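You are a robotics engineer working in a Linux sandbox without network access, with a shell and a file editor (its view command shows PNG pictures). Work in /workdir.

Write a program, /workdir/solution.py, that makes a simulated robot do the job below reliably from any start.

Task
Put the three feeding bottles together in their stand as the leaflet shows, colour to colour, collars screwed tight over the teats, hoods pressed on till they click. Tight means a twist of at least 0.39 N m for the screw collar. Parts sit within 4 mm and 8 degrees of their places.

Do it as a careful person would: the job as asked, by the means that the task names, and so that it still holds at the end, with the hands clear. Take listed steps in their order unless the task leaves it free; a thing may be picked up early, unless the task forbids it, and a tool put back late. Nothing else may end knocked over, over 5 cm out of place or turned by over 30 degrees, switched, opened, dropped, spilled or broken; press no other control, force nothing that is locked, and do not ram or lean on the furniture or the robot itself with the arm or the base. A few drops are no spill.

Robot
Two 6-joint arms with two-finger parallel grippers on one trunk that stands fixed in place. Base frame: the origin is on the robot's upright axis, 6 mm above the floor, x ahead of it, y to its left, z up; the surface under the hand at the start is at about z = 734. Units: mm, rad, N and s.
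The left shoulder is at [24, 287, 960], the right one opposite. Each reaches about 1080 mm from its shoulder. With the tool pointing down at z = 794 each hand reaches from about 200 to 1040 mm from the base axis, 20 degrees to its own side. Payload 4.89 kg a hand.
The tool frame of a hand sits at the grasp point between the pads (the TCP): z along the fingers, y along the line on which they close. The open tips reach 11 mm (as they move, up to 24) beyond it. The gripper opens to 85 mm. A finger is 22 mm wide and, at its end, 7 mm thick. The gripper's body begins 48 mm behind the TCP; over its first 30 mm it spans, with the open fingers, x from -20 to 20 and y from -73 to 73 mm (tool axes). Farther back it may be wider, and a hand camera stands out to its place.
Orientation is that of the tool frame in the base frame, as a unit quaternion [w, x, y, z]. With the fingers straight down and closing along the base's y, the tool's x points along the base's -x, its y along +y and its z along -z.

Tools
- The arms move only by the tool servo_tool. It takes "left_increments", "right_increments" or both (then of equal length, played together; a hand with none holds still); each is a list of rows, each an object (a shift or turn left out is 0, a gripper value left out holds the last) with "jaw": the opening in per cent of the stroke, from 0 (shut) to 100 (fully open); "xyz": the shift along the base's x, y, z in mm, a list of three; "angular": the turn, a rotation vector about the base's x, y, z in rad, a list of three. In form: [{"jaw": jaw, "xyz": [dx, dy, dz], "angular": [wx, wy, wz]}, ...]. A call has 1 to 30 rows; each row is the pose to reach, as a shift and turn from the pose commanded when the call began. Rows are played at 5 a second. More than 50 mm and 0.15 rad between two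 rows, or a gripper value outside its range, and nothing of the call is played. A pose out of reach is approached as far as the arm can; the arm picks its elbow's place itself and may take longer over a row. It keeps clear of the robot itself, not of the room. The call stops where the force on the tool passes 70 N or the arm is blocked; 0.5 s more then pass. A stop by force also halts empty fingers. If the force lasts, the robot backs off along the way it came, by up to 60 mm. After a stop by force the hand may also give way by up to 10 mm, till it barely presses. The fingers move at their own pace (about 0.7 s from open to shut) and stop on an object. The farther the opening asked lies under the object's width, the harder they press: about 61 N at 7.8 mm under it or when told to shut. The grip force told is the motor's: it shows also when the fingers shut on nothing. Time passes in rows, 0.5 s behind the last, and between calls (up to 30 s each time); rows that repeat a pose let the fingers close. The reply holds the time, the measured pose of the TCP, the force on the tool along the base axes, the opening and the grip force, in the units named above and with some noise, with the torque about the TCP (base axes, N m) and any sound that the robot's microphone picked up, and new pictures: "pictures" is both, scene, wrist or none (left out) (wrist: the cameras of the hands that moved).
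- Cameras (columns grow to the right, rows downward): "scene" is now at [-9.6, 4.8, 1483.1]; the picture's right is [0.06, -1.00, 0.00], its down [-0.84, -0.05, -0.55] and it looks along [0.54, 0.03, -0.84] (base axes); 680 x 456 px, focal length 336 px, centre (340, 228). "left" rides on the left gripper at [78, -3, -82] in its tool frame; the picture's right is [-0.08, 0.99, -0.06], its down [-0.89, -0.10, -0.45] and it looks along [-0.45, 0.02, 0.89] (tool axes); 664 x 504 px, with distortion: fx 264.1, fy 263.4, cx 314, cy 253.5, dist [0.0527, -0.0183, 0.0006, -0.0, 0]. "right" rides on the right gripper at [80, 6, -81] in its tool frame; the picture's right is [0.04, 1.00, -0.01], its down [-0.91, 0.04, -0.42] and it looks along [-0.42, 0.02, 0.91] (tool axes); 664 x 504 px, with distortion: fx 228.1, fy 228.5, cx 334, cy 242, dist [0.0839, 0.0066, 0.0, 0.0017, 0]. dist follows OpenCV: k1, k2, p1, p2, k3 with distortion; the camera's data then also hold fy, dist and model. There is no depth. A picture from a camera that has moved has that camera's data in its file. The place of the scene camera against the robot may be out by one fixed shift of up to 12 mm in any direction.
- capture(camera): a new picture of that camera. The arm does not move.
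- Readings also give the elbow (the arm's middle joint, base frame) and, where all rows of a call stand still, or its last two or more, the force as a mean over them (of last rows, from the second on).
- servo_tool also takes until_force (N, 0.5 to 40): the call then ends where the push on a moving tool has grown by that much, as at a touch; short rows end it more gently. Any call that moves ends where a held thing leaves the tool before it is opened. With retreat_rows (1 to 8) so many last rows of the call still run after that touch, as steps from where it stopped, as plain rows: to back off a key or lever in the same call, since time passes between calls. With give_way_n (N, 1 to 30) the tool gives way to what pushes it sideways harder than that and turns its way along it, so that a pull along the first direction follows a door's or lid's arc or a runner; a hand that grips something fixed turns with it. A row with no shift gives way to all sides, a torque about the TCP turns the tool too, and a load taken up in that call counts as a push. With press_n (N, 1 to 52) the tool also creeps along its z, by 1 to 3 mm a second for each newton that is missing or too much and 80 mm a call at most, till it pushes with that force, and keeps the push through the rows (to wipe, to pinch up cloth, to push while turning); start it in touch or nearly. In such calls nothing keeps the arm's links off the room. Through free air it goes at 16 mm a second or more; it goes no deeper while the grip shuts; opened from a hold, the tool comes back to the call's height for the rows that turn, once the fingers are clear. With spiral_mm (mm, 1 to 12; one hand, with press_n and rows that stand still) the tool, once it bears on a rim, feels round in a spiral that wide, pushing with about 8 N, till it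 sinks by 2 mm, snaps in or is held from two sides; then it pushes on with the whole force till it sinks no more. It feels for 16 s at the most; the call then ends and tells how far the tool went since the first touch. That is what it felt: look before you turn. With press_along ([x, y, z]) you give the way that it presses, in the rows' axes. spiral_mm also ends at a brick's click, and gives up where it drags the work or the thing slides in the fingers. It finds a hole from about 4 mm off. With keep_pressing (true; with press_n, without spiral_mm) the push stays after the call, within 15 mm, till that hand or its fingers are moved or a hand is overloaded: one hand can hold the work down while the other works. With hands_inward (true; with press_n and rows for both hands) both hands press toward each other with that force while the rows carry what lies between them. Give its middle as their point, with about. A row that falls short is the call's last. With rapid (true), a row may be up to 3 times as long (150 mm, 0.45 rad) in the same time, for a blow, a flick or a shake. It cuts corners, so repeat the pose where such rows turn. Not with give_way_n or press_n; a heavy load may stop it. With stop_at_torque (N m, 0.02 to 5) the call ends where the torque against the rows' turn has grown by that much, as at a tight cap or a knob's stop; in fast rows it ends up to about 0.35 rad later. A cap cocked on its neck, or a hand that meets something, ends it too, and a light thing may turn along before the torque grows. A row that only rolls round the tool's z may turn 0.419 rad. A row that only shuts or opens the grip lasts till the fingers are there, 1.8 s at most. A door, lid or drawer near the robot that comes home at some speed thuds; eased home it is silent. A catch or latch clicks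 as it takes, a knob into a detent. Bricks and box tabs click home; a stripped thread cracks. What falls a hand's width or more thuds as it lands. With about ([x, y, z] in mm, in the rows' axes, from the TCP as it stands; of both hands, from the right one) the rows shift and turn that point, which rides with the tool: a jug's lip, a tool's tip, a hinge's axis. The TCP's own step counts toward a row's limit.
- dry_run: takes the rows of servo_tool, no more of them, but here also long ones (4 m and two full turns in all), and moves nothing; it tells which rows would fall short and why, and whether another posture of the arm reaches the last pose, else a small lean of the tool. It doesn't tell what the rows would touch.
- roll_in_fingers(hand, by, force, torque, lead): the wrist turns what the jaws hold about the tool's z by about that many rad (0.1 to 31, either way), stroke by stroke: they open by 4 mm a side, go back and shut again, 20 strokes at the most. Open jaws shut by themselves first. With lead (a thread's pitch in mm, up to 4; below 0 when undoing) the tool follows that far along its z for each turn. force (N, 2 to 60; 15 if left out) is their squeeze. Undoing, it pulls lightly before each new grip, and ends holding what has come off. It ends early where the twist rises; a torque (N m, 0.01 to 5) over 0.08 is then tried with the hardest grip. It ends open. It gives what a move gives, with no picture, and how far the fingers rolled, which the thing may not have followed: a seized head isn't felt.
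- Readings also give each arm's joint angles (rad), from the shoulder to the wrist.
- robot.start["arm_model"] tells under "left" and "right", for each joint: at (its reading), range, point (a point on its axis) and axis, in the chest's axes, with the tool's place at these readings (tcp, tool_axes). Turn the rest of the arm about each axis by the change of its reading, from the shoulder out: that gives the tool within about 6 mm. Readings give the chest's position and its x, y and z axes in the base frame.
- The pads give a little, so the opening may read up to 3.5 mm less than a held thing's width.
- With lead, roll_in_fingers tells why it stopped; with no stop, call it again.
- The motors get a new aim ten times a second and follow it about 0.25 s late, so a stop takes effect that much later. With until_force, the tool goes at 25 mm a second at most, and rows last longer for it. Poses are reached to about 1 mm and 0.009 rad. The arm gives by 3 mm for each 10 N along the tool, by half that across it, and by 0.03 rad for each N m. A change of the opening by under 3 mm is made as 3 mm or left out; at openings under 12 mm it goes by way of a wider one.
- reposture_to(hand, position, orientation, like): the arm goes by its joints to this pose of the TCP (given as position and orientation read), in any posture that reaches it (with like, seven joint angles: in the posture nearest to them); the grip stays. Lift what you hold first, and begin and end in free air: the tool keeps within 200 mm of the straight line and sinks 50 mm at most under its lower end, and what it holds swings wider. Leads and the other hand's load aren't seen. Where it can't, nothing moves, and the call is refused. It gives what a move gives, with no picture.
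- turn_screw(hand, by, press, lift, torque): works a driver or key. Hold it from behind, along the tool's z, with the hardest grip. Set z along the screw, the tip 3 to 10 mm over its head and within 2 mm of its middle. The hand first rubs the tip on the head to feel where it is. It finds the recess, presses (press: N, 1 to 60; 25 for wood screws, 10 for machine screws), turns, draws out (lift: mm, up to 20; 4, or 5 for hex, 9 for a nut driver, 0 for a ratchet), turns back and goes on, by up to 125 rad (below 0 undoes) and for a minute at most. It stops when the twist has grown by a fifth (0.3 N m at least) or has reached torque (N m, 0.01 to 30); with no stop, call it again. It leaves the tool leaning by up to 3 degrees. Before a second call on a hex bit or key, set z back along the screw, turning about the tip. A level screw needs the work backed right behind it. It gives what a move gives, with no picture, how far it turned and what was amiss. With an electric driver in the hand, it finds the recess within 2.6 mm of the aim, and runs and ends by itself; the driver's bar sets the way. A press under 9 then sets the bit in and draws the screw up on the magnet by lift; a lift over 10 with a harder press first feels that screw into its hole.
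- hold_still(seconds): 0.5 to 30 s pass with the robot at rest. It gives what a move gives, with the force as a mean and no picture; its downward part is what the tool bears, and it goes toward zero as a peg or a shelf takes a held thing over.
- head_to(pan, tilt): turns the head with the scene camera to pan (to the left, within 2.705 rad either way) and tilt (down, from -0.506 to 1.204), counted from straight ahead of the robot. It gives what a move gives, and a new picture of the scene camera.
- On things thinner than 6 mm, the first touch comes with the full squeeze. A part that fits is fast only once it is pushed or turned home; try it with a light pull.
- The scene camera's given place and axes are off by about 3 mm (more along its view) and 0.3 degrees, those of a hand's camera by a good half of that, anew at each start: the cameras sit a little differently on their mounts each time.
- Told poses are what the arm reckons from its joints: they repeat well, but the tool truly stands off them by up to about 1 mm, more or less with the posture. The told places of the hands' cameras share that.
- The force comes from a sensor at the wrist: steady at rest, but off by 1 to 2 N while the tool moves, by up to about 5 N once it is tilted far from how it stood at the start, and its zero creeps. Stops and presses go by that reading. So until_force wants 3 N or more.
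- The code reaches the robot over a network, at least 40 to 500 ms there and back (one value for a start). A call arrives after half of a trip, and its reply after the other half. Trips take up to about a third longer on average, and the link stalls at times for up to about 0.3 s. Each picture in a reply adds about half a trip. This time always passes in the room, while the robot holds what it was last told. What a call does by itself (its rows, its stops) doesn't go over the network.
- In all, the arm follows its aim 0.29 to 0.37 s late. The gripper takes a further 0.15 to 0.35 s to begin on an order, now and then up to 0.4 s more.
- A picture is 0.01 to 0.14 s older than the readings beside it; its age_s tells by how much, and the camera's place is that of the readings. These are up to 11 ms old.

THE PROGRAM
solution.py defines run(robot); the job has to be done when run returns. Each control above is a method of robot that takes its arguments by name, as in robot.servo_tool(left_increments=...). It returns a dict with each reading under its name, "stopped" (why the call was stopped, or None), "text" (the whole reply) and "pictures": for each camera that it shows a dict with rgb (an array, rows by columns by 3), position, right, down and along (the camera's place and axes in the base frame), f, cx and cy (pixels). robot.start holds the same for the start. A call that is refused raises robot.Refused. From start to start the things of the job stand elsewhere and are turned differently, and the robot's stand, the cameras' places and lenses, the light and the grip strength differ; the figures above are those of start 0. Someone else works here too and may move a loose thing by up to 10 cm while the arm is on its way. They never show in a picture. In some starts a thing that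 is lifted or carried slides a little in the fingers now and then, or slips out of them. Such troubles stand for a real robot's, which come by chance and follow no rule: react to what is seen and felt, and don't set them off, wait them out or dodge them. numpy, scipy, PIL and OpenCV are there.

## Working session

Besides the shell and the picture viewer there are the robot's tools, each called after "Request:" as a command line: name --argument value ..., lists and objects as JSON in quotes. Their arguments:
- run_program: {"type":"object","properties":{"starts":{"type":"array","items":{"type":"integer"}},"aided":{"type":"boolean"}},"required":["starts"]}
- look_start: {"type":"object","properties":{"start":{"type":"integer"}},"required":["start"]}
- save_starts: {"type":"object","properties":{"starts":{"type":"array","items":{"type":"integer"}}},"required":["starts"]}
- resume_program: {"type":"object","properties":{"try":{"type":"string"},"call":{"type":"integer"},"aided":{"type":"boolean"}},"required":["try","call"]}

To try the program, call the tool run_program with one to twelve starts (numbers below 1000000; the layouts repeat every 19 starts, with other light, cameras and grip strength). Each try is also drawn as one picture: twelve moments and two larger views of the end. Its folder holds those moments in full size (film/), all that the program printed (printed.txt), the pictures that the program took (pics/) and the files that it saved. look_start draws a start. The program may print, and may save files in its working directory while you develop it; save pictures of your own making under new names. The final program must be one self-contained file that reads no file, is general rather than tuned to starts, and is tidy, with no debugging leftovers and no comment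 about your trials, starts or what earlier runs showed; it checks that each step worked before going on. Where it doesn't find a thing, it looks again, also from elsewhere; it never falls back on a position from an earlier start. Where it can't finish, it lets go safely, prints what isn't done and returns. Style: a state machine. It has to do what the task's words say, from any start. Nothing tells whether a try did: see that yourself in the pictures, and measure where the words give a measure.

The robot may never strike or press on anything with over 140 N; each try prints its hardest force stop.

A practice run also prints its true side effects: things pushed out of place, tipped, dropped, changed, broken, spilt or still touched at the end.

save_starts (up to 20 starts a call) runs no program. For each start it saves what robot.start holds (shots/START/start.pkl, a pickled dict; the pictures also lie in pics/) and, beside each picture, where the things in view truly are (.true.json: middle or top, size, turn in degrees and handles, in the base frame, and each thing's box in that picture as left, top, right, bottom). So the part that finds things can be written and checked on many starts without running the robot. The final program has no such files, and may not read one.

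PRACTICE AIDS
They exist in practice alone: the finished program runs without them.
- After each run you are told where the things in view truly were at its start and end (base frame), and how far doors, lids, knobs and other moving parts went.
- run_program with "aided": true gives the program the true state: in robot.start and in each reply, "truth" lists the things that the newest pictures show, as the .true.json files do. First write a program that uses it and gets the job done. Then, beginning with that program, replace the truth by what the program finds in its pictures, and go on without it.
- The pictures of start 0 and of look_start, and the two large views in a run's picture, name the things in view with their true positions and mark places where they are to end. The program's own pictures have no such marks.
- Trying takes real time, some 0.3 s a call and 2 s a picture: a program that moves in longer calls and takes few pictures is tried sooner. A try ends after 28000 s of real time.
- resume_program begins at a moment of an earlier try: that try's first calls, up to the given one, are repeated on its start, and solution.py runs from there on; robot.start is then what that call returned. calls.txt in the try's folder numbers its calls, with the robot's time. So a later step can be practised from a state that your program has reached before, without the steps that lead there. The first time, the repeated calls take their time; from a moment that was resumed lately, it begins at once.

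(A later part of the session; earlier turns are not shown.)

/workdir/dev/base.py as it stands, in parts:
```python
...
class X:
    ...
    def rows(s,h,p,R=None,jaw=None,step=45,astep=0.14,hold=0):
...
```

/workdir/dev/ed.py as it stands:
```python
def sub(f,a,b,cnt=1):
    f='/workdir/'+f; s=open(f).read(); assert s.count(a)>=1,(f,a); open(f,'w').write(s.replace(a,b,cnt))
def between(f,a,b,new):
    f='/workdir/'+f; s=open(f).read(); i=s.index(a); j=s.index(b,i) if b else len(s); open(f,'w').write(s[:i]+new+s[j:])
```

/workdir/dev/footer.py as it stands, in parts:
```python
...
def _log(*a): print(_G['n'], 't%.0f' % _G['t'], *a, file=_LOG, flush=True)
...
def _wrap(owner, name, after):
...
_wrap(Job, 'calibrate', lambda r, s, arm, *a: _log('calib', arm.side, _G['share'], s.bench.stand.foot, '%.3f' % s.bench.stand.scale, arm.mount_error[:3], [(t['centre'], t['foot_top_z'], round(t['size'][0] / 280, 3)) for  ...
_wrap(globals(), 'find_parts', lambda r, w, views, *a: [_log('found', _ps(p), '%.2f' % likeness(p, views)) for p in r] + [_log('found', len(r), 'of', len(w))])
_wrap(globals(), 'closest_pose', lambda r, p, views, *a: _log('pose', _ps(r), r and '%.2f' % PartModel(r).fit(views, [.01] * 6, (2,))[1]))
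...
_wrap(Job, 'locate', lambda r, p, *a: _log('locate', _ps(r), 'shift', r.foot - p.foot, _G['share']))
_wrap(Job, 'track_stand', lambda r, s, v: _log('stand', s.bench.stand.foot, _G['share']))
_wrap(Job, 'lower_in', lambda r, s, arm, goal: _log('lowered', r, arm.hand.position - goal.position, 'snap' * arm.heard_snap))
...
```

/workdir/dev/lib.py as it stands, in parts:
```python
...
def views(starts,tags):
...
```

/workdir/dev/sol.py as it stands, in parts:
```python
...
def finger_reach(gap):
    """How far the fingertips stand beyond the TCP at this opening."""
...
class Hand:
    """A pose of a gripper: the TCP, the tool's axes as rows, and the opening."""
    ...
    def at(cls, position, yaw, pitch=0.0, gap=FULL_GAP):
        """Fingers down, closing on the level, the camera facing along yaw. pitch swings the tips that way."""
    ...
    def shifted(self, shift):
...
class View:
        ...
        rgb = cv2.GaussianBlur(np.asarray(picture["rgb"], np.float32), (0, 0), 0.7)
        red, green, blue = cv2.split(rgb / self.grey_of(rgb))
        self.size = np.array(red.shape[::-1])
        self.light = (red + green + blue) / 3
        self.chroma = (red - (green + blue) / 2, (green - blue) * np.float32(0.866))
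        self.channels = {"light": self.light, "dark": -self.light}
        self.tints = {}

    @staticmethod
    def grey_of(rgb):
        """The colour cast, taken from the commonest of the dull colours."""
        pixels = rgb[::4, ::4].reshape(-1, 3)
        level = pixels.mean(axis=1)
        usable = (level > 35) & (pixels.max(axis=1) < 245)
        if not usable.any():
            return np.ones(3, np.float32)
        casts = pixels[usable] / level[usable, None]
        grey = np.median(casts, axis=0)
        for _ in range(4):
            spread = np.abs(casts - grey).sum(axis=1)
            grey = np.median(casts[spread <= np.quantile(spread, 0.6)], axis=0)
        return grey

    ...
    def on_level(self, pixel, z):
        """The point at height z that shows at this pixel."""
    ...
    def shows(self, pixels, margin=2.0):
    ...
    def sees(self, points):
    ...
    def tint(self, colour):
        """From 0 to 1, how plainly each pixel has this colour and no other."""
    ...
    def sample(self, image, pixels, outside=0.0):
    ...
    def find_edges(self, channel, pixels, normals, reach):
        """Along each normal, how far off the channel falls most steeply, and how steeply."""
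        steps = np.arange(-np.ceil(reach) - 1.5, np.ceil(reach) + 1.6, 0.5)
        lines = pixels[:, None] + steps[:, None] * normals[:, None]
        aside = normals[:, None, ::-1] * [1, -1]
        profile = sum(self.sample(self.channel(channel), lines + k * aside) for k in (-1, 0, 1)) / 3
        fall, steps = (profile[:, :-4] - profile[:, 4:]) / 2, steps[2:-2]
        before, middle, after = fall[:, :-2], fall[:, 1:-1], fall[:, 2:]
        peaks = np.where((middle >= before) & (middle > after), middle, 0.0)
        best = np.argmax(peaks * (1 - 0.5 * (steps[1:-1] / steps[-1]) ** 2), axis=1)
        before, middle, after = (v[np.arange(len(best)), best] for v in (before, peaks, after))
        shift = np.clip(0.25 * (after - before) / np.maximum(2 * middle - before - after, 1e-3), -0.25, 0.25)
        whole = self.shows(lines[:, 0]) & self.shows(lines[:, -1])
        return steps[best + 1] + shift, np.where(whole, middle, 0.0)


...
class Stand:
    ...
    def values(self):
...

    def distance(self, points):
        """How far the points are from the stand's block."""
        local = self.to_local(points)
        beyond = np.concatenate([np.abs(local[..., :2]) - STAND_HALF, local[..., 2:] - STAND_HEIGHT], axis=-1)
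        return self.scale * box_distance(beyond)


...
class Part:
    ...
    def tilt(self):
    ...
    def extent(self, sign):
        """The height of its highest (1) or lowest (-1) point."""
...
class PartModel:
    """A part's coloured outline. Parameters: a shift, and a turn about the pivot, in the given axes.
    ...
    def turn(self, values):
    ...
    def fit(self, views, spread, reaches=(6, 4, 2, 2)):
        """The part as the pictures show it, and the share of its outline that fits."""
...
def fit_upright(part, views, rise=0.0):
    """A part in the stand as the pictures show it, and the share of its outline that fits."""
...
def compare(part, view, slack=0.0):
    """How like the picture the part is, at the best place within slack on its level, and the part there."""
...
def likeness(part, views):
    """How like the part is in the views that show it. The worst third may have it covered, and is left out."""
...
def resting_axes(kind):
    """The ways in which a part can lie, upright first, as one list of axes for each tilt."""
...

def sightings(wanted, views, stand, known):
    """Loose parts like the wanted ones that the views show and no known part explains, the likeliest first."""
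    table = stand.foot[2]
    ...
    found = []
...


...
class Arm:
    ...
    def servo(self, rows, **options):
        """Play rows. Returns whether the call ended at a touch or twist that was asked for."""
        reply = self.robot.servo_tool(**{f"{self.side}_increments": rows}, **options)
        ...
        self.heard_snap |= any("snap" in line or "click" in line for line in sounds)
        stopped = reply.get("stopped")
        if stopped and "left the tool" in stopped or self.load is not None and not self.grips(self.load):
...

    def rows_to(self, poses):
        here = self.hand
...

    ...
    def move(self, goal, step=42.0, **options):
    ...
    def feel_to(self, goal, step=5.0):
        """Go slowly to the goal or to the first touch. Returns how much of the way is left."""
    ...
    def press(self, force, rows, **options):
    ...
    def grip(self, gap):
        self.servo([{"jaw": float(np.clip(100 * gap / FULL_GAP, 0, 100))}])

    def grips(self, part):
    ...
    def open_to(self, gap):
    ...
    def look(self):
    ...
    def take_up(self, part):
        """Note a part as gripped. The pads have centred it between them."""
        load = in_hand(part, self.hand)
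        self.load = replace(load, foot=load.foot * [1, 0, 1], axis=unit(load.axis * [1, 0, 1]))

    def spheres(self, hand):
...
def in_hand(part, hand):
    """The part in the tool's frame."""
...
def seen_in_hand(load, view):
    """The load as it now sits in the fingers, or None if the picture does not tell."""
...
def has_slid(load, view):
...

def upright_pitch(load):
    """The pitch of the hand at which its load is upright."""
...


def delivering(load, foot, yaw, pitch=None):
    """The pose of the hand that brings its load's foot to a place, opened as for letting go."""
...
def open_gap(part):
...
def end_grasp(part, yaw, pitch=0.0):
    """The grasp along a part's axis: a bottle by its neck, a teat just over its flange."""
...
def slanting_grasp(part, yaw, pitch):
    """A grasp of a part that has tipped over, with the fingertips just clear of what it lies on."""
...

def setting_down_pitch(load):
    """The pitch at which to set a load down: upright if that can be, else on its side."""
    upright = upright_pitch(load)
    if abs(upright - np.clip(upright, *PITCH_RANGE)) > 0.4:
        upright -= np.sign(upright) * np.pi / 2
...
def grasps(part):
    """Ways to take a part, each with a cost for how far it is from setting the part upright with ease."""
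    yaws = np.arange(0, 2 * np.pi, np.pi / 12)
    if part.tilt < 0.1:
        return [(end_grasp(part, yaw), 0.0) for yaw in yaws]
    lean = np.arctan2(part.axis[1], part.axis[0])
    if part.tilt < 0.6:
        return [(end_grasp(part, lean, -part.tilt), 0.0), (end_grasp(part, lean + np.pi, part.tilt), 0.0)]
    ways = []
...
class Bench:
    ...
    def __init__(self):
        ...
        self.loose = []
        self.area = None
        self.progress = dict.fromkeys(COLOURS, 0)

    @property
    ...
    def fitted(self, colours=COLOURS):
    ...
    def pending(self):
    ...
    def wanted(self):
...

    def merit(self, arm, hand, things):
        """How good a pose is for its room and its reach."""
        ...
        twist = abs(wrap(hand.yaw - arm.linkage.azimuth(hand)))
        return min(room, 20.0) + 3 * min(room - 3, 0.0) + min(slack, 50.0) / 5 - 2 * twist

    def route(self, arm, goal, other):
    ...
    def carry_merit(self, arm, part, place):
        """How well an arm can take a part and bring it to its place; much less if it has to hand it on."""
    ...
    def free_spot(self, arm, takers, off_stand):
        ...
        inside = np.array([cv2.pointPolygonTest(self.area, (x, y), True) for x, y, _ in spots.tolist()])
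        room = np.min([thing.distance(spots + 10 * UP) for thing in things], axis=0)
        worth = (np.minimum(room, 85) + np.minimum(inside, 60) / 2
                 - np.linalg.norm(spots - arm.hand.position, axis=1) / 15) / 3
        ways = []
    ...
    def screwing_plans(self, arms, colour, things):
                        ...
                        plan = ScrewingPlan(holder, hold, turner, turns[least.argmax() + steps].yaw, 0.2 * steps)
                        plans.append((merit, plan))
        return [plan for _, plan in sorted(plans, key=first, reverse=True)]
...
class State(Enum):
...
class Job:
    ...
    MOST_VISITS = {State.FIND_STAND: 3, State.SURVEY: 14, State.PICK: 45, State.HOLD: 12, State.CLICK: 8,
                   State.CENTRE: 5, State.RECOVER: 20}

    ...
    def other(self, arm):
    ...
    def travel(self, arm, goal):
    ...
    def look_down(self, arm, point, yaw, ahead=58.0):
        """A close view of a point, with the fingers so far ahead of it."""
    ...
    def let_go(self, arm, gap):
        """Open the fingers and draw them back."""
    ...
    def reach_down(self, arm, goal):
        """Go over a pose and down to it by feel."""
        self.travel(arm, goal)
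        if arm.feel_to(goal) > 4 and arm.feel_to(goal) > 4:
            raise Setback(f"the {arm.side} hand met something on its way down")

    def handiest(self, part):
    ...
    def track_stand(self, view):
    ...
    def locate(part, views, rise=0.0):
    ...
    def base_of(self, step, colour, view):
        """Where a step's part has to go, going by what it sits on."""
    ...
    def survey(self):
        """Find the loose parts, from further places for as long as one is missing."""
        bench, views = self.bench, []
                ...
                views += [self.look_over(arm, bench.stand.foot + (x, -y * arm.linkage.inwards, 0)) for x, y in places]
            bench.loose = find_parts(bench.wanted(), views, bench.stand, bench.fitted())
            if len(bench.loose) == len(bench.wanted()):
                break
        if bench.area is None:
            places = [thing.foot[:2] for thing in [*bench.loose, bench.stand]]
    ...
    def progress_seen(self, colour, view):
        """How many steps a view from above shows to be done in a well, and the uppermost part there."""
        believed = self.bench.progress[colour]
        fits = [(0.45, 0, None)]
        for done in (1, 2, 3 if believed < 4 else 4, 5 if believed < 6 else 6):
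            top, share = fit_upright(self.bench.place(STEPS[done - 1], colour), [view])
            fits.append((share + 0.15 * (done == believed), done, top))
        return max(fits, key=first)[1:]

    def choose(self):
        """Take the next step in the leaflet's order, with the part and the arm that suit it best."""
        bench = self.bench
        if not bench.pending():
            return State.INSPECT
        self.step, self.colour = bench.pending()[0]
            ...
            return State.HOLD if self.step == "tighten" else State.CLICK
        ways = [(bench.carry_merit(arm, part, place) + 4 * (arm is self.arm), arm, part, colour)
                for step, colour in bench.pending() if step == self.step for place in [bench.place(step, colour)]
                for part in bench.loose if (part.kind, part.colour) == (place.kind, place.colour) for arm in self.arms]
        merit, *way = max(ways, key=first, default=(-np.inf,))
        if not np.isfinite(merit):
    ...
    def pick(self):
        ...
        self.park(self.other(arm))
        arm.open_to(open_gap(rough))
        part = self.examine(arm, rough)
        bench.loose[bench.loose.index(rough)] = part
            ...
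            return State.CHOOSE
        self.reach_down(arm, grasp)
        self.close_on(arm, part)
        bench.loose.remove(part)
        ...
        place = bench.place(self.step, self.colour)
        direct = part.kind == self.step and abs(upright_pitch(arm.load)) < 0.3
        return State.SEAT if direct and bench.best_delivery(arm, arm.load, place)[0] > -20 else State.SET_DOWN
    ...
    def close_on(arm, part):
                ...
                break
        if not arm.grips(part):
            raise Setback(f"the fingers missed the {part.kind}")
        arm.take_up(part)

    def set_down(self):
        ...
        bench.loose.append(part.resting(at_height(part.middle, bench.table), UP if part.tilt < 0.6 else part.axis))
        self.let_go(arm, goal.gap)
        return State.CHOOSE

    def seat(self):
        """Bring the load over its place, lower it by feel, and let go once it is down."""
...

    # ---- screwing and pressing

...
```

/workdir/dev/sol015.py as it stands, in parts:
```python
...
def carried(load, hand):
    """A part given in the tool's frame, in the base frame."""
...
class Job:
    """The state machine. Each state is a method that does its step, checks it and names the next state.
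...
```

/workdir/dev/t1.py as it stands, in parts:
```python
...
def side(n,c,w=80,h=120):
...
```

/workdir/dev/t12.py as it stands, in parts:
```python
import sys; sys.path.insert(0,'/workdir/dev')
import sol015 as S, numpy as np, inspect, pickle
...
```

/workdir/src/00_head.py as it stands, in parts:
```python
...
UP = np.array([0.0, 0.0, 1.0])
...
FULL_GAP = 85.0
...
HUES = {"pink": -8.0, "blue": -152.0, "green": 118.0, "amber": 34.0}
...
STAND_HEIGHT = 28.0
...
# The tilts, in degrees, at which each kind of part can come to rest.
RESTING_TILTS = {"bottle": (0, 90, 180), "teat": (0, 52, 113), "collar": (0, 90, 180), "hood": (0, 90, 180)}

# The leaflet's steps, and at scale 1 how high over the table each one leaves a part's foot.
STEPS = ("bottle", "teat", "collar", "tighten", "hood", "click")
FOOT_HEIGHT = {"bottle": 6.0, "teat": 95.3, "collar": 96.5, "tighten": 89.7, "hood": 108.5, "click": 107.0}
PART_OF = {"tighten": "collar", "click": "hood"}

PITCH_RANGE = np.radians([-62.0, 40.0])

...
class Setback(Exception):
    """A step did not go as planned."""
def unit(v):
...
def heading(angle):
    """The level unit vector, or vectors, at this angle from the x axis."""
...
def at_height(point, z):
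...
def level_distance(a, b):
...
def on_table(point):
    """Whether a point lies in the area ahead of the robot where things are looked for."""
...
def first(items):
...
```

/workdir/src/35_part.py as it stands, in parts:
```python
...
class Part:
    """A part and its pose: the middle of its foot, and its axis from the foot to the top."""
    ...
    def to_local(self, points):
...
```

```bash
cd /workdir && cat > /tmp/e.py <<'E'
import sys; sys.path.insert(0,'/workdir/dev')
from ed import *
# colour test on edges
sub('src/20_view.py','''        """Along each normal, how far off the channel falls most steeply, and how steeply."""''',
'''        """Along each normal, how far off the channel falls most steeply, and how steeply.

        The edge of a hue counts only where that hue shows plainly just inside it.
        """''')
sub('src/20_view.py','''        whole = self.shows(lines[:, 0]) & self.shows(lines[:, -1])
        return steps[best + 1] + shift, np.where(whole, middle, 0.0)
''','''        offsets, valid = steps[best + 1] + shift, self.shows(lines[:, 0]) & self.shows(lines[:, -1])
        if channel in HUES:
            valid &= self.sample(self.tint(channel), pixels + (offsets[:, None] - 1.5) * normals) > 0.22
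        return offsets, np.where(valid, middle, 0.0)
''')
sub('src/25_stand.py','''    def distance(self, points):
        """How far the points are from the stand's block."""''','''    def under(self, point):
        return self.distance(at_height(point, self.foot[2])) < 5

    def distance(self, points):
        """How far the points are from the stand's block."""''')
sub('src/00_head.py','''RESTING_TILTS = {"bottle": (0, 90, 180), "teat": (0, 52, 113), "collar": (0, 90, 180), "hood": (0, 90, 180)}
''','''RESTING_TILTS = {"bottle": (0, 90, 180), "teat": (0, 52, 113), "collar": (0, 90, 180), "hood": (0, 90, 180)}

# At scale 1, the heights on which a part can come to rest: the table, the stand and a bottle's neck.
RESTING_HEIGHTS = (0.0, STAND_HEIGHT, 101.0)
''')
between('src/35_part.py','def sightings(',None,'''def poses_at(part, view, pixel, stand):
    """Rough poses of a part that could show at this pixel: the best for each height and tilt."""
    for height, axes in product(RESTING_HEIGHTS, resting_axes(part.kind)):
        level, tries = stand.foot[2] + stand.scale * height, []
        for axis in axes:
            middle = view.on_level(pixel, part.resting(level * UP, axis).middle[2])
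            if height == 0 or stand.under(middle):
                tries.append(compare(part.resting(at_height(middle, level), axis), view, part.height / 2.5))
        score, guess = max(tries, key=lambda one: one[0] or 0, default=(0, None))
        if (score or 0) > 0.55:
            yield guess


def sightings(wanted, views, stand, fitted):
    """Parts like the wanted ones, other than the fitted ones, with their likeness, the likeliest first."""
    table = stand.foot[2]
    blobs = [(view, colour, pixel) for view in views for colour in HUES
             if any(part.colour == colour for part in wanted) for pixel in view.blobs(colour, table + 25)]
    blobs.sort(key=lambda blob: abs(level_distance(blob[0].on_level(blob[2], table), blob[0].position) - 120))
    found = []
    for view, colour, pixel in blobs:
        ray = np.linspace(view.on_level(pixel, table), view.on_level(pixel, table + 160), 40)
        sure = [part for score, part in found if score > 0.87 and part.colour == colour]
        if not on_table(ray[0]) or any(part.distance(ray).min() < 2 for part in sure):
            continue
        for part in {part.kind: part for part in wanted if part.colour == colour}.values():
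            for guess in poses_at(part, view, pixel, stand):
                showing = [other for other in views if other.sees(guess.middle)]
                guess, _ = PartModel(guess).fit(showing, LEANING if stand.under(guess.middle) else RESTING, (6, 3, 2))
                if all(other.kind != part.kind or other.distance(ray).min() > 2 for other in fitted):
                    found.append((likeness(guess, showing), guess))
    return sorted((one for one in found if one[0] > 0.6), key=first, reverse=True)


def find_parts(wanted, views, stand, fitted):
    """The likeliest sighting of each wanted part, no two of them in one place, and whether all are sure."""
    missing, parts, least = [(part.kind, part.colour) for part in wanted], [], 1.0
    for score, part in sightings(wanted, views, stand, fitted):
        if (part.kind, part.colour) in missing and all(other.distance(part.middle) > 5 for other in parts):
            missing.remove((part.kind, part.colour))
            parts, least = parts + [part], score
    return parts, not missing and least > 0.8


def closest_pose(rough, views, stand):
    """The pose that fits close views of a part best, however it lies, or None if the last view doesn't bear it out."""
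    guesses = [part for _, part in sightings([rough], views, stand, [])]
    fits = []
    for guess in [rough] + [part for part in guesses if level_distance(part.middle, rough.middle) < 35][:6]:
        resting, share = PartModel(guess).fit(views, RESTING, (8, 4, 2, 2))
        fits.append((share + 0.1, resting))
        leaning, share = PartModel(resting).fit(views, LEANING, (8, 6, 4, 2, 2))
        fits.append((share, leaning))
    share, part = max(fits, key=first)
    return part if share > 0.5 and PartModel(part).fit(views[-1:], RESTING, (2,))[1] > 0.35 else None
''')
sub('src/00_head.py','''PITCH_RANGE =''','''# How far a part that rests flat, or leans on something, may stray from a guess: a shift and a turn.
RESTING, LEANING = (5, 5, 0, 0, 0, 0.2), (5, 5, 5, 0.2, 0.2, 0.2)

PITCH_RANGE =''')
# arm
between('src/40_arm.py','''        stopped = reply.get("stopped")''','''    def rows_to''','''        if self.load is not None and not self.grips(self.load):
            self.load = None
            raise Setback("a part slipped out of the fingers")
        stopped = reply.get("stopped") or ""
        asked = options.keys() & {"until_force", "stop_at_torque", "press_n"} and "left the tool" not in stopped
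        if stopped and not asked and "jaw" not in rows[0]:
            raise Setback(f"the {self.side} arm {stopped}")
        return bool(stopped)

''')
sub('src/40_arm.py','''"""Play rows. Returns whether the call ended at a touch or twist that was asked for."""''','''"""Play rows. Returns whether the call ended early. A move may do so only at a touch or twist asked for."""''')
sub('src/40_arm.py','''        self.servo([{"jaw": float(np.clip(100 * gap / FULL_GAP, 0, 100))}])
''','''        rows = [{"jaw": float(np.clip(100 * gap / FULL_GAP, 0, 100))}]
        if all(self.servo(rows) for _ in range(3)):
            raise Setback(f"the {self.side} fingers keep being stopped")
''')
sub('src/40_arm.py','''        """Note a part as gripped. The pads have centred it between them."""
        load = in_hand(part, self.hand)
        self.load = replace(load, foot=load.foot * [1, 0, 1], axis=unit(load.axis * [1, 0, 1]))
''','''        """Note a part as gripped. Pads that hold it by its sides have centred it between them."""
        self.load = load = in_hand(part, self.hand)
        if not crosswise(load):
            self.load = replace(load, foot=load.foot * [1, 0, 1], axis=unit(load.axis * [1, 0, 1]))
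''')
# grasps
sub('src/45_grasp.py','''def upright_pitch(load):''','''def crosswise(load):
    return abs(load.axis[1]) > 0.5


def lengthwise(load):
    """Whether a load hangs along the fingers with its top towards the hand, as it must to be seated."""
    return load.axis[2] < -np.cos(0.3)


def upright_pitch(load):''')
sub('src/45_grasp.py','''def setting_down_pitch(load):
    """The pitch at which to set a load down: upright if that can be, else on its side."""
    upright = upright_pitch(load)
''','''def pinches(part, yaws):
    """Grips from straight above, deep or with the very tips, that only serve to get a part into the open."""
    for yaw, depth in product(yaws, (8.0, -2.0)):
        along = abs(part.axis @ heading(yaw + np.pi / 2))
        width = 2 * part.radius * np.sqrt(max(1 - along ** 2, 0.0)) + part.height * along
        if width + 8 < FULL_GAP:
            yield Hand.at(part.middle + (finger_reach(width) - depth) * UP, yaw, gap=width + 8)


def setting_down_pitch(load):
    """The pitch at which to set a load down: upright if that can be, else on its side."""
    upright = 0.0 if crosswise(load) else upright_pitch(load)
''')
between('src/45_grasp.py','''    if part.tilt < 0.1:''',None,'''    ways = [(hand, 50.0) for hand in pinches(part, yaws) if part.kind != "bottle" or abs(part.axis[2]) < 0.5]
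    if part.tilt < 0.1:
        return [(end_grasp(part, yaw), 0.0) for yaw in yaws]
    lean = np.arctan2(part.axis[1], part.axis[0])
    if part.tilt < 0.6:
        return ways + [(end_grasp(part, lean, -part.tilt), 0.0), (end_grasp(part, lean + np.pi, part.tilt), 0.0)]
    for yaw, pitch in product(yaws if part.tilt > 3.0 else (lean, lean + np.pi), np.linspace(*PITCH_RANGE, 15)):
        hand = slanting_grasp(part, yaw, pitch)
        load = in_hand(part, hand)
        final = setting_down_pitch(load)
        left = abs(upright_pitch(load) - final)
        ways.append((hand, 25 * left + 6 * (pitch + 0.2) ** 2 + 6 * (final + 0.2) ** 2))
    return ways
''')
between('src/45_grasp.py','''    yaws = np.arange(0, 2 * np.pi, np.pi / 12)
    ways =''','''    if part.tilt < 0.6:''','''    yaws = np.arange(0, 2 * np.pi, np.pi / 12)
    if part.tilt < 0.1:
        return [(end_grasp(part, yaw), 0.0) for yaw in yaws]
    lean = np.arctan2(part.axis[1], part.axis[0])
    ways = [(hand, 50.0) for hand in pinches(part, lean + yaws) if part.extent(1) < hand.position[2] + 35]
''')
# bench
sub('src/50_bench.py','''        self.area = None
''','''        self.area = None
        self.failed_poses = []
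''')
sub('src/50_bench.py','''    def merit(self, arm, hand, things):''','''    def failures(self, hand):
        """How often a hand has been stopped, or has shut on nothing, at about this pose."""
        return sum(np.linalg.norm(hand.position - pose.position) < 9 and abs(hand.axes[1] @ pose.axes[1]) > 0.9
                   for pose in self.failed_poses)

    def merit(self, arm, hand, things):''')
sub('src/50_bench.py','''        return min(room, 20.0) + 3 * min(room - 3, 0.0) + min(slack, 50.0) / 5 - 2 * twist
''','''        return min(room, 20.0) + 3 * min(room - 3, 0.0) + min(slack, 50.0) / 5 - 2 * twist - 60 * self.failures(hand)
''')
sub('src/50_bench.py','''        room = np.min([thing.distance(spots + 10 * UP) for thing in things], axis=0)
''','''        room = np.min([thing.distance(spots + 10 * UP) for thing in things]
                      + [np.linalg.norm((spots - pose.position)[:, :2], axis=1) for pose in self.failed_poses], axis=0)
''')
sub('src/50_bench.py','''                        plans.append((merit, plan))''','''                        plans.append((merit - 30 * self.failures(hold), plan))''')
# job
J='src/60_job.py'
sub(J,'''        if arm.feel_to(goal) > 4 and arm.feel_to(goal) > 4:
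''','''        if arm.feel_to(goal) > 4 and arm.feel_to(goal) > 4:
            self.bench.failed_poses.append(goal)
''')
sub(J,'''            bench.loose = find_parts(bench.wanted(), views, bench.stand, bench.fitted())
            if len(bench.loose) == len(bench.wanted()):
                break
''','''            bench.loose, sure = find_parts(bench.wanted(), views, bench.stand, bench.fitted())
            if sure:
                break
''')
sub(J,'for as long as one is missing."""','for as long as one is missing or in doubt."""')
between(J,'''        believed = self.bench.progress[colour]
''','''    def choose''','''        believed = self.bench.progress[colour]
        for done in (5 if believed < 6 else 6, 3 if believed < 4 else 4, 2, 1):
            top, share = fit_upright(self.bench.place(STEPS[done - 1], colour), [view])
            if share > (0.5 if done == believed else 0.72):
                return done, top
        return (min(believed, 4) if believed > 1 else 0), None

''')
sub(J,'''        """How many steps a view from above shows to be done in a well, and the uppermost part there."""
''','''        """How many steps a view from above shows to be done in a well, and the uppermost part there.

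        Where no part shows plainly on a bottle that had its teat, a stray part is taken to cover it.
        """
''')
between(J,'''        ways = [(bench.carry_merit''','''        merit, *way''','''        ways = [(bench.carry_merit(arm, part, place) + 4 * (arm is self.arm) + 200 * bench.stand.under(part.middle),
                 arm, part, colour)
                for step, colour in bench.pending() if step == self.step for place in [bench.place(step, colour)]
                for part in bench.loose if (part.kind, part.colour) == (place.kind, place.colour) for arm in self.arms]
''')
sub(J,'''with the part and the arm that suit it best."""''','''with the part and the arm that suit it best.

        A part that has fallen on the stand comes first, as it is in the way.
        """''')
sub(J,'''        arm.open_to(open_gap(rough))
        part = self.examine''','''        arm.open_to(open_gap(rough))
        part = self.examine''')
sub(J,'''        self.reach_down(arm, grasp)
        self.close_on''','''        arm.open_to(grasp.gap)
        self.reach_down(arm, grasp)
        self.close_on''')
sub(J,'''part.kind == self.step and abs(upright_pitch(arm.load)) < 0.3''','''part.kind == self.step and lengthwise(arm.load)''')
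sub(J,'''    @staticmethod
    def close_on(arm, part):''','''    def close_on(self, arm, part):''')
sub(J,'''        if not arm.grips(part):
''','''        if not arm.grips(part):
            self.bench.failed_poses.append(arm.hand)
''')
sub(J,'''        self.travel(arm, goal)
        arm.feel_to(goal.shifted(12 * UP))
        arm.feel_to(goal.shifted(-10 * UP), step=2.0)
''','''        self.reach_down(arm, goal.shifted(12 * UP))
        arm.feel_to(goal.shifted(-10 * UP), step=2.0)
''')
sub(J,'''        self.let_go(arm, goal.gap)
        return State.CHOOSE

    def seat''','''        self.let_go(arm, max(goal.gap, arm.hand.gap + 10))
        return State.CHOOSE

    def seat''')
between(J,'''        for _ in range(4):
            view = self.look_down''','''    # ---- screwing''','''        for _ in range(3):
            view = self.look_down(arm, delivering(arm.load, place.foot, yaw, 0.0).position, yaw)
            self.track_stand(view)
            place = self.base_of(self.step, self.colour, view)
            load = seen_in_hand(arm.load, view)
            if load is None or not lengthwise(load):
                return State.SET_DOWN
            arm.load = load
            goal = delivering(load, place.foot, yaw)
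            self.travel(arm, goal)
            arm.feel_to(goal.shifted((31 if self.step == "bottle" else 15) * UP))
            if has_slid(load, arm.look()):
                continue
            if self.lower_in(arm, goal):
                clicked = self.step == "hood" and arm.heard_snap
                self.let_go(arm, goal.gap)
                self.check_seated(arm, place, yaw)
                bench.progress[self.colour] += 1 + clicked
                return State.CHOOSE
            arm.move(arm.hand.shifted(40 * UP), step=14.0)
        raise Setback(f"the {place.colour} {place.kind} does not go in")

    def lower_in(self, arm, goal):
        """Lower the load until it bears, feeling round if it meets a rim. Returns whether it got to its depth."""
        def proud():
            return arm.hand.position[2] - goal.position[2]

        arm.heard_snap = False
        arm.feel_to(goal.shifted(-10 * UP), step=2.0)
        if proud() > 3:
            arm.press(9, 3, spiral_mm=3)
        if self.step == "hood" and not arm.heard_snap and -8 < proud() < 3:
            arm.press(25, 6)
        return -4 < proud() < 5 if self.step == "bottle" else -8 < proud() < 3

    def check_seated(self, arm, place, yaw):
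        view = self.look_down(arm, place.foot + place.height * UP, yaw)
        self.track_stand(view)
        if level_distance(self.locate(place, [view]).foot, place.foot) > (3 if place.kind == "teat" else 7):
            raise Setback(f"the {place.kind} sits off its place")

''')
sub(J,'State.RECOVER: 20}','State.RECOVER: 16}')
sub('dev/footer.py',"for p in r] + [_log('found', len(r), 'of', len(w))]","for p in r[0]] + [_log('found', len(r[0]), 'of', len(w), r[1])]")
sub('dev/footer.py',"_wrap(Job, 'track_stand'","_wrap(Job, 'close_on', lambda r, s, arm, p: _log('gripped', 'pitch %.0f' % np.degrees(arm.hand.pitch), arm.hand.gap, arm.load.foot, arm.load.axis))\n_wrap(Job, 'track_stand'")
E
python3 /tmp/e.py && cat > dev/build.sh <<'E'
#!/bin/bash
# build.sh [dev|inject|final]
cd /workdir; python3 - <<'P'
import glob
open('dev/sol.py','w').write('\n\n\n'.join(open(f).read().strip('\n') for f in sorted(glob.glob('src/*.py')))+'\n')
P
case "$1" in
 dev) cat dev/sol.py dev/footer.py > solution.py;;
 inject) cat dev/sol.py dev/footer.py dev/inject.py > solution.py;;
 final) cp dev/sol.py solution.py;;
esac
python3 -m py_compile dev/sol.py; awk 'length>120{print "LONG",FILENAME,FNR}' src/*.py
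E
dev/build.sh dev; sed -n '/^def grasps/,$p' src/45_grasp.py; cat dev/t7.py
```

```text
def grasps(part):
    """Ways to take a part, each with a cost for how far it is from setting the part upright with ease."""
    yaws = np.arange(0, 2 * np.pi, np.pi / 12)
    if part.tilt < 0.1:
        return [(end_grasp(part, yaw), 0.0) for yaw in yaws]
    lean = np.arctan2(part.axis[1], part.axis[0])
    ways = [(hand, 50.0) for hand in pinches(part, lean + yaws) if part.extent(1) < hand.position[2] + 35]
    if part.tilt < 0.6:
        return ways + [(end_grasp(part, lean, -part.tilt), 0.0), (end_grasp(part, lean + np.pi, part.tilt), 0.0)]
    for yaw, pitch in product(yaws if part.tilt > 3.0 else (lean, lean + np.pi), np.linspace(*PITCH_RANGE, 15)):
        hand = slanting_grasp(part, yaw, pitch)
        load = in_hand(part, hand)
        final = setting_down_pitch(load)
        left = abs(upright_pitch(load) - final)
        ways.append((hand, 25 * left + 6 * (pitch + 0.2) ** 2 + 6 * (final + 0.2) ** 2))
    return ways
from lib import *
for s in (1,4,6,7,11,15):
    ms=list(views([s],['survey','calib'])); ms=[ms[i] for i in (0,1,6,7,3,9)]; c=ms[0]['cal']
    truth=json.load(open(f'../shots/{s}/pics/000_scene.true.json'))['things']
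    wanted=[Part(k,col,c[4],np.zeros(3)) for k in('bottle','collar','hood') for col in COLOURS]+[Part('teat','amber',c[4],np.zeros(3))]
    for tipped in (False,True):
        t=time.time(); f=sightings(wanted,[m['view'] for m in ms],c[2],[],tipped); t=time.time()-t
        good={};bad=[]
        for sc,p in f:
            i=min(range(len(truth)),key=lambda i:level_distance(truth[i]['centre'],p.middle)); d=level_distance(truth[i]['centre'],p.middle)
            if d<6 and KIND.get(truth[i]['name'])==p.kind and p.tilt<.1: good.setdefault(i,f'{p.kind[0]}{sc:.2f}/{d:.1f}')
            else: bad.append(f'{p.kind[0]}{np.degrees(p.tilt):.0f}:{sc:.2f}@{truth[i]["name"][-4:]}{d:.0f}'+('' if i in good and d<30 else '!'))
        print(s,round(t,1),len(good),*good.values(),'\n    BAD',*bad[:10])
```

```bash
cd /workdir && cat > /tmp/e.py <<'E'
import sys; sys.path.insert(0,'/workdir/dev')
from ed import *
between('src/35_part.py','''        sure = [part for score''','''    return sorted((one''','''        sure = [part for score, part in found if score > 0.87]
        met = [part for part in sure + fitted if part.colour == colour and part.distance(ray).min() < 2]
        if not on_table(ray[0]) or any(part in sure for part in met):
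            continue
        kinds = {part.kind for part in wanted if part.colour == colour} - {part.kind for part in met}
        for kind in sorted(kinds):
            for guess in poses_at(Part(kind, colour, stand.scale, ray[0]), view, pixel, stand):
                showing = [other for other in views if other.sees(guess.middle)]
                guess, _ = PartModel(guess).fit(showing, LEANING if stand.under(guess.middle) else RESTING, (6, 3, 2))
                found.append((likeness(guess, showing), guess))
''')
E
python3 /tmp/e.py
cat > dev/inject.py <<'E'

# ======== dev: let go of loads at random moments, to exercise the recovery ========
def _inject(job, proxy):
    rng = np.random.default_rng(int(abs(proxy.start['left_position'][0]) * 1000 + abs(proxy.start['pictures']['left']['f']) * 100) + _SEED)
    Job.MOST_VISITS[State.RECOVER] = 22; Job.MOST_VISITS[State.SURVEY] = 22
    S = {'at': None, 'k': 0, 'drops': Counter()}
    def hook(name, k):
        arm = job.arm; key = arm.side + '_increments'
        if arm.load is None: S['at'] = None; return
        if name != 'servo_tool' or key not in k or len(k[key]) < 2 or 'press_n' in k: return
        if S['at'] is None:
            S['k'] = 0
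            S['at'] = rng.choice(5, p=[.04, .5, .26, .17, .03]) if rng.random() < 0.6 and S['drops'][arm.load.kind] < 2 and lengthwise(arm.load) else 99
        if S['k'] == S['at']:
            rows = k[key]; i = int(len(rows) * rng.random() ** 0.7)
            rows[i] = {**rows[i], 'jaw': 100.0}; k[key] = rows[:i + 2]; S['drops'][arm.load.kind] += 1
            _log('>> INJECT', arm.load.kind, S['at'], i, len(rows), job.bench.stand.to_local(carried(arm.load, arm.hand).foot + rows[i]['xyz']))
        S['k'] += 1
    return hook
_SEED = 1
E
dev/build.sh inject
```

```text
(no output)
```

Request:
run_program --starts '[1,3,4,5]' --aided true

```text
start 1: the program ran to its end; ended at 2064 s after 923 calls; force stops 0; side effects: none; picture: runs/016_start1/film.png
truly, at the start (base frame, mm): bottle stand middle [446.0, 92.0, 760.0], turned 77.0 degrees; feeding bottle middle [389.0, 454.0, 794.0], turned 86.0 degrees; latex teat middle [609.0, 7.0, 770.0], turned -46.0 degrees; feeding bottle middle [648.0, 57.0, 794.0], turned 127.0 degrees; latex teat middle [331.0, 362.0, 770.0], turned 156.0 degrees; feeding bottle middle [503.0, 325.0, 794.0], turned -166.0 degrees; latex teat middle [458.0, -254.0, 770.0], turned -55.0 degrees; screw collar middle [646.0, -325.0, 758.0], turned 166.0 degrees; teat hood middle [699.0, 433.0, 770.0], turned -83.0 degrees; screw collar middle [553.0, -142.0, 758.0], turned 130.0 degrees; teat hood middle [330.0, 122.0, 770.0], turned -144.0 degrees; screw collar middle [339.0, -237.0, 758.0], turned 126.0 degrees; teat hood middle [448.0, -342.0, 770.0], turned -4.0 degrees; bottle leaflet middle [813.0, 118.0, 884.0], turned -84.0 degrees
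truly, at the end (base frame, mm): bottle stand middle [445.0, 92.0, 760.0], turned 76.0 degrees; feeding bottle middle [418.0, 3.0, 801.0], turned 22.0 degrees; feeding bottle middle [441.0, 93.0, 801.0], turned 108.0 degrees; feeding bottle middle [462.0, 182.0, 801.0], turned -23.0 degrees; screw collar middle [418.0, 3.0, 849.0], turned -23.0 degrees; teat hood middle [418.0, 3.0, 879.0], turned 173.0 degrees; screw collar middle [441.0, 93.0, 849.0], turned -91.0 degrees; teat hood middle [441.0, 93.0, 879.0], turned -158.0 degrees; screw collar middle [462.0, 182.0, 849.0], turned -107.0 degrees; teat hood middle [462.0, 182.0, 879.0], turned 64.0 degrees
seat: a part slipped out of the fingers
seat: a part slipped out of the fingers
seat: a part slipped out of the fingers
set_down: the left hand met something on its way down
pick: a part slipped out of the fingers
seat: a part slipped out of the fingers
seat: a part slipped out of the fingers
seat: a part slipped out of the fingers
Done.

start 3: the program ran to its end; ended at 1728 s after 768 calls; force stops 0; side effects: none; picture: runs/016_start3/film.png
truly, at the start (base frame, mm): bottle stand middle [562.0, -122.0, 758.0], turned -43.0 degrees; feeding bottle middle [475.0, 310.0, 793.0], turned 0.0 degrees; latex teat middle [421.0, 153.0, 768.0], turned -149.0 degrees; feeding bottle middle [650.0, 335.0, 793.0], turned -18.0 degrees; latex teat middle [399.0, 18.0, 768.0], turned 3.0 degrees; feeding bottle middle [685.0, 70.0, 793.0], turned -169.0 degrees; latex teat middle [726.0, 208.0, 768.0], turned -48.0 degrees; screw collar middle [428.0, -299.0, 756.0], turned 140.0 degrees; teat hood middle [366.0, -438.0, 768.0], turned -15.0 degrees; screw collar middle [338.0, -296.0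, 756.0], turned -51.0 degrees; teat hood middle [489.0, -556.0, 768.0], turned 143.0 degrees; screw collar middle [555.0, -369.0, 756.0], turned 53.0 degrees; teat hood middle [514.0, 170.0, 768.0], turned 124.0 degrees; bottle leaflet middle [847.0, -181.0, 876.0], turned -104.0 degrees
truly, at the end (base frame, mm): bottle stand middle [564.0, -122.0, 758.0], turned -43.0 degrees; feeding bottle middle [498.0, -53.0, 800.0], turned -44.0 degrees; latex teat middle [497.0, -52.0, 867.0], turned -42.0 degrees; feeding bottle middle [568.0, -117.0, 800.0], turned -60.0 degrees; feeding bottle middle [637.0, -182.0, 800.0], turned 177.0 degrees; latex teat middle [568.0, -117.0, 867.0], turned -94.0 degrees; screw collar middle [498.0, -53.0, 850.0], turned -116.0 degrees; teat hood middle [498.0, -53.0, 880.0], turned 40.0 degrees; screw collar middle [568.0, -117.0, 850.0], turned 61.0 degrees; teat hood middle [568.0, -117.0, 880.0], turned 174.0 degrees; screw collar middle [637.0, -182.0, 850.0], turned 170.0 degrees; teat hood middle [637.0, -182.0, 880.0], turned 72.0 degrees
seat: a part slipped out of the fingers
seat: a part slipped out of the fingers
seat: a part slipped out of the fingers
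pick: the amber teat is not where it was
seat: a part slipped out of the fingers
seat: a part slipped out of the fingers
seat: a part slipped out of the fingers
seat: the green hood does not go in
seat: a part slipped out of the fingers
Done.

start 4: the program ran to its end; ended at 2331 s after 910 calls; force stops 0; side effects: none; picture: runs/016_start4/film.png
truly, at the start (base frame, mm): bottle stand middle [657.0, -139.0, 751.0], turned -109.0 degrees; feeding bottle middle [733.0, 100.0, 784.0], turned -146.0 degrees; latex teat middle [453.0, -23.0, 760.0], turned 135.0 degrees; feeding bottle middle [527.0, 331.0, 784.0], turned 97.0 degrees; latex teat middle [554.0, 194.0, 760.0], turned -141.0 degrees; feeding bottle middle [636.0, 40.0, 784.0], turned -5.0 degrees; latex teat middle [624.0, -521.0, 760.0], turned -151.0 degrees; screw collar middle [485.0, -264.0, 749.0], turned 72.0 degrees; teat hood middle [643.0, -424.0, 760.0], turned 63.0 degrees; screw collar middle [421.0, -137.0, 749.0], turned -118.0 degrees; teat hood middle [468.0, 75.0, 760.0], turned -120.0 degrees; screw collar middle [377.0, -270.0, 749.0], turned 112.0 degrees; teat hood middle [485.0, -168.0, 760.0], turned -3.0 degrees; bottle leaflet middle [890.0, -197.0, 880.0], turned -93.0 degrees
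truly, at the end (base frame, mm): bottle stand middle [659.0, -138.0, 751.0], turned -108.0 degrees; feeding bottle middle [689.0, -58.0, 790.0], turned -148.0 degrees; feeding bottle middle [665.0, -140.0, 790.0], turned 59.0 degrees; feeding bottle middle [635.0, -225.0, 790.0], turned -30.0 degrees; screw collar middle [689.0, -58.0, 837.0], turned 30.0 degrees; teat hood middle [689.0, -58.0, 865.0], turned -83.0 degrees; screw collar middle [665.0, -140.0, 837.0], turned -102.0 degrees; teat hood middle [665.0, -140.0, 865.0], turned -138.0 degrees; screw collar middle [635.0, -225.0, 837.0], turned 69.0 degrees; teat hood middle [635.0, -225.0, 865.0], turned -14.0 degrees
seat: a part slipped out of the fingers
seat: a part slipped out of the fingers
seat: a part slipped out of the fingers
seat: a part slipped out of the fingers
seat: a part slipped out of the fingers
seat: a part slipped out of the fingers
seat: a part slipped out of the fingers
seat: a part slipped out of the fingers
Done.

start 5: the program ran to its end; ended at 2215 s after 927 calls; force stops 0; side effects: none; picture: runs/016_start5/film.png
truly, at the start (base frame, mm): bottle stand middle [628.0, 132.0, 749.0], turned 72.0 degrees; feeding bottle middle [775.0, 97.0, 785.0], turned 61.0 degrees; latex teat middle [351.0, -336.0, 759.0], turned 92.0 degrees; feeding bottle middle [700.0, 314.0, 785.0], turned -12.0 degrees; latex teat middle [493.0, 205.0, 759.0], turned 156.0 degrees; feeding bottle middle [497.0, 69.0, 785.0], turned -41.0 degrees; latex teat middle [468.0, -68.0, 759.0], turned 86.0 degrees; screw collar middle [530.0, -126.0, 746.0], turned 76.0 degrees; teat hood middle [607.0, -284.0, 759.0], turned -73.0 degrees; screw collar middle [539.0, -331.0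, 746.0], turned 26.0 degrees; teat hood middle [623.0, 373.0, 759.0], turned -28.0 degrees; screw collar middle [392.0, -123.0, 746.0], turned -69.0 degrees; teat hood middle [662.0, -158.0, 759.0], turned -158.0 degrees; bottle leaflet middle [935.0, -51.0, 877.0], turned -105.0 degrees
truly, at the end (base frame, mm): bottle stand middle [630.0, 136.0, 749.0], turned 72.0 degrees; feeding bottle middle [597.0, 46.0, 791.0], turned 66.0 degrees; feeding bottle middle [627.0, 136.0, 791.0], turned -39.0 degrees; feeding bottle middle [656.0, 229.0, 791.0], turned -10.0 degrees; screw collar middle [597.0, 46.0, 843.0], turned -84.0 degrees; teat hood middle [597.0, 46.0, 874.0], turned -46.0 degrees; screw collar middle [627.0, 136.0, 843.0], turned 8.0 degrees; teat hood middle [627.0, 136.0, 874.0], turned -17.0 degrees; screw collar middle [656.0, 229.0, 843.0], turned -154.0 degrees; teat hood middle [656.0, 229.0, 874.0], turned -123.0 degrees
seat: a part slipped out of the fingers
seat: a part slipped out of the fingers
seat: a part slipped out of the fingers
seat: a part slipped out of the fingers
seat: a part slipped out of the fingers
seat: a part slipped out of the fingers
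tighten: the pink collar took 0.00 N m and stands 1 mm proud
hold: the right hand met something on its way down
tighten: the blue collar took 0.00 N m and stands 2 mm proud
Done.
```

```bash
cd /workdir && grep -v '    \. ' runs/016_start5/log.txt | awk '/== HOLD/{f=1} f' | grep -v found | cut -c1-220 | head -90
```

```text
456 t1024 == HOLD tighten pink right
457 t1024 plan ('right', array([ 92. ,  62. , 136.9]), 1.6)
459 t1027 stand [628.3 131.6 734.9] 0.82
459 t1027 locate pink collar [593.4  43.2 850.9] tilt 0.0 ERR [ 0.4 -0.8  0.9] truetilt 0 shift [-0.1  1.8  0. ] 1.0
463 t1040 == TIGHTEN tighten pink right
468 t1048 locate pink collar [595.1  41.8 850.7] tilt 0.0 ERR [1.1 0.8 0.7] truetilt 1 shift [1.6 0.4 4.1] 0.8
468 t1048 relyaw [([594.0, 41.0], 348.0), ([623.0, 135.0], 205.0), ([653.0, 225.0], 8.0)]
531 t1267 TWIST 0.00
536 t1274 locate pink collar [596.8  41.4 844.6] tilt 0.0 ERR [0.8 0.4 1.6] truetilt 2 shift [ 3.3 -0.1 -2. ] 0.81
536 t1274 relyaw [([596.0, 41.0], 276.0), ([625.0, 135.0], 205.0), ([654.0, 226.0], 8.0)]
539 t1282 !! SETBACK the pink collar took 0.00 N m and stands 1 mm proud
539 t1282 == RECOVER tighten pink right
540 t1286 == INSPECT tighten pink right
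544 t1295 stand [630.1 131.9 734.9] 0.9
544 t1295 progress pink 3 -> 3 [-2.6 -0.4]
546 t1298 stand [630.4 132.  734.9] 0.83
546 t1298 progress blue 3 -> 3 [0.  1.2]
548 t1300 stand [630.1 132.4 734.9] 0.75
548 t1300 progress green 3 -> 3 [ 0.2 -0.3]
548 t1300 == SURVEY tighten pink right
561 t1323 == HOLD tighten pink right
562 t1323 plan ('right', array([ 92.3,  62. , 137. ]), 1.6)
565 t1339 stand [630.5 132.  734.9] 0.83
565 t1339 locate pink collar [593.3  41.2 850.9] tilt 0.0 ERR [ 0.3 -0.8  7.9] truetilt 0 shift [-2.7 -0.4  0. ] 0.95
569 t1351 == TIGHTEN tighten pink right
573 t1358 locate pink collar [595.6  43.3 844. ] tilt 0.0 ERR [0.6 0.3 1. ] truetilt 0 shift [-0.4  1.6 -2.7] 0.81
573 t1358 relyaw [([595.0, 43.0], 276.0), ([625.0, 135.0], 205.0), ([654.0, 226.0], 8.0)]
581 t1377 nip 0.90 [([596.0, 43.0], 209.0), ([625.0, 135.0], 205.0), ([654.0, 226.0], 8.0)]
582 t1379 TWIST 0.90
587 t1385 locate pink collar [596.2  43.7 843.8] tilt 0.0 ERR [1.2 0.7 0.8] truetilt 0 shift [ 0.2  2.  -2.8] 0.81
587 t1385 relyaw [([595.0, 43.0], 209.0), ([625.0, 135.0], 205.0), ([654.0, 226.0], 8.0)]
590 t1393 == HOLD tighten blue right
591 t1393 plan ('right', array([162.3, -68. ,  31.2]), 1.6)
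593 t1397 stand [630.4 132.1 734.9] 0.8
593 t1397 locate blue collar [625.4 135.  850.9] tilt 0.0 ERR [ 0.4 -0.   0.9] truetilt 0 shift [0.1 1.3 0. ] 1.0
596 t1404 !! SETBACK the right hand met something on its way down
596 t1404 == RECOVER tighten blue right
597 t1409 == INSPECT tighten blue right
601 t1418 stand [630.1 132.  734.9] 0.83
601 t1418 progress pink 4 -> 4 [0.5 1.6]
603 t1420 stand [630.3 132.4 734.9] 0.76
603 t1420 progress blue 3 -> 3 [0. 1.]
605 t1423 stand [630.2 132.  734.9] 0.68
605 t1423 progress green 3 -> 3 [ 0.  -0.9]
605 t1423 == SURVEY tighten blue right
618 t1448 == HOLD tighten blue right
619 t1448 plan ('right', array([-17.6,  66. ,  19.7]), 1.6)
622 t1463 stand [630.2 132.1 734.9] 0.82
622 t1463 locate blue collar [625.2 135.1 850.9] tilt 0.0 ERR [0.2 0.1 0.9] truetilt 0 shift [0.1 1.3 0. ] 1.0
626 t1475 == TIGHTEN tighten blue right
630 t1484 locate blue collar [626.5 135.7 851.2] tilt 0.0 ERR [0.5 0.7 1.2] truetilt 1 shift [1.3 1.9 4.6] 0.81
630 t1484 relyaw [([596.0, 44.0], 209.0), ([626.0, 135.0], 205.0), ([654.0, 226.0], 8.0)]
688 t1685 TWIST 0.00
693 t1692 locate blue collar [625.8 136.1 845.3] tilt 0.0 ERR [0.8 0.1 1.3] truetilt 1 shift [ 0.7  2.4 -1.4] 0.79
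693 t1692 relyaw [([595.0, 47.0], 210.0), ([625.0, 136.0], 205.0), ([653.0, 229.0], 8.0)]
696 t1699 !! SETBACK the blue collar took 0.00 N m and stands 2 mm proud
696 t1699 == RECOVER tighten blue right
697 t1704 == INSPECT tighten blue right
701 t1712 stand [629.6 135.1 734.9] 0.87
701 t1712 progress pink 4 -> 4 [0.5 1.6]
703 t1715 stand [629.5 135.  734.9] 0.79
703 t1715 progress blue 3 -> 3 [ 0.9 -3.1]
705 t1718 stand [629.4 135.6 734.9] 0.68
705 t1718 progress green 3 -> 3 [ 0.3 -0.3]
705 t1718 == SURVEY tighten blue right
718 t1741 == HOLD tighten blue right
719 t1741 plan ('right', array([-17.7,  66. ,  20. ]), 1.6)
722 t1756 stand [629.5 135.5 734.9] 0.78
722 t1756 locate blue collar [625.2 133.8 850.9] tilt 0.0 ERR [-0.8 -0.2  7.9] truetilt 0 shift [ 0.8 -3.3  0. ] 1.0
726 t1768 == TIGHTEN tighten blue right
730 t1777 locate blue collar [626.4 138.2 844.5] tilt 0.0 ERR [1.4 0.2 0.5] truetilt 0 shift [ 2.   1.  -2.1] 0.82
730 t1777 relyaw [([595.0, 47.0], 210.0), ([625.0, 138.0], 205.0), ([653.0, 229.0], 8.0)]
748 t1818 nip 0.44 [([595.0, 47.0], 210.0), ([625.0, 138.0], 48.0), ([653.0, 229.0], 8.0)]
755 t1829 nip 1.22 [([595.0, 47.0], 210.0), ([626.0, 137.0], 47.0), ([653.0, 229.0], 8.0)]
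756 t1830 TWIST 1.22
761 t1837 locate blue collar [626.6 138.2 843.3] tilt 0.0 ERR [0.6 0.2 0.3] truetilt 0 shift [ 2.2  1.1 -3.4] 0.82
761 t1837 relyaw [([595.0, 47.0], 210.0), ([626.0, 138.0], 47.0), ([653.0, 229.0], 8.0)]
764 t1844 == HOLD tighten green right
765 t1844 plan ('left', array([ 42.2, -74. ,  96.1]), 1.6)
768 t1854 stand [630.1 136.5 734.9] 0.83
768 t1854 locate green collar [654.  229.4 850.9] tilt 0.0 ERR [1.  0.4 0.9] truetilt 0 shift [-0.  -0.7  0. ] 1.0
772 t1866 == TIGHTEN tighten green right
776 t1874 locate green collar [654.  228.  849.8] tilt 0.0 ERR [ 1.   0.  -0.2] truetilt 1 shift [-0.  -2.1  3.2] 0.66
776 t1874 relyaw [([595.0, 47.0], 210.0), ([625.0, 137.0], 48.0), ([653.0, 228.0], 8.0)]
819 t2010 nip 0.70 [([595.0, 47.0], 210.0), ([625.0, 137.0], 48.0), ([654.0, 229.0], 216.0)]
820 t2012 TWIST 0.70
825 t2018 locate green collar [654.5 228.6 845.5] tilt 0.0 ERR [ 0.5 -0.4  2.5] truetilt 0 shift [ 0.5 -1.6 -1.1] 0.66
825 t2018 relyaw [([595.0, 47.0], 210.0), ([625.0, 137.0], 48.0), ([654.0, 229.0], 216.0)]
828 t2026 == PICK hood pink right
833 t2036 pose pink hood [ 607.2 -284.5  759.8] tilt 0.0 ERR [ 0.2 -0.5  0.8] truetilt 0 0.98
```

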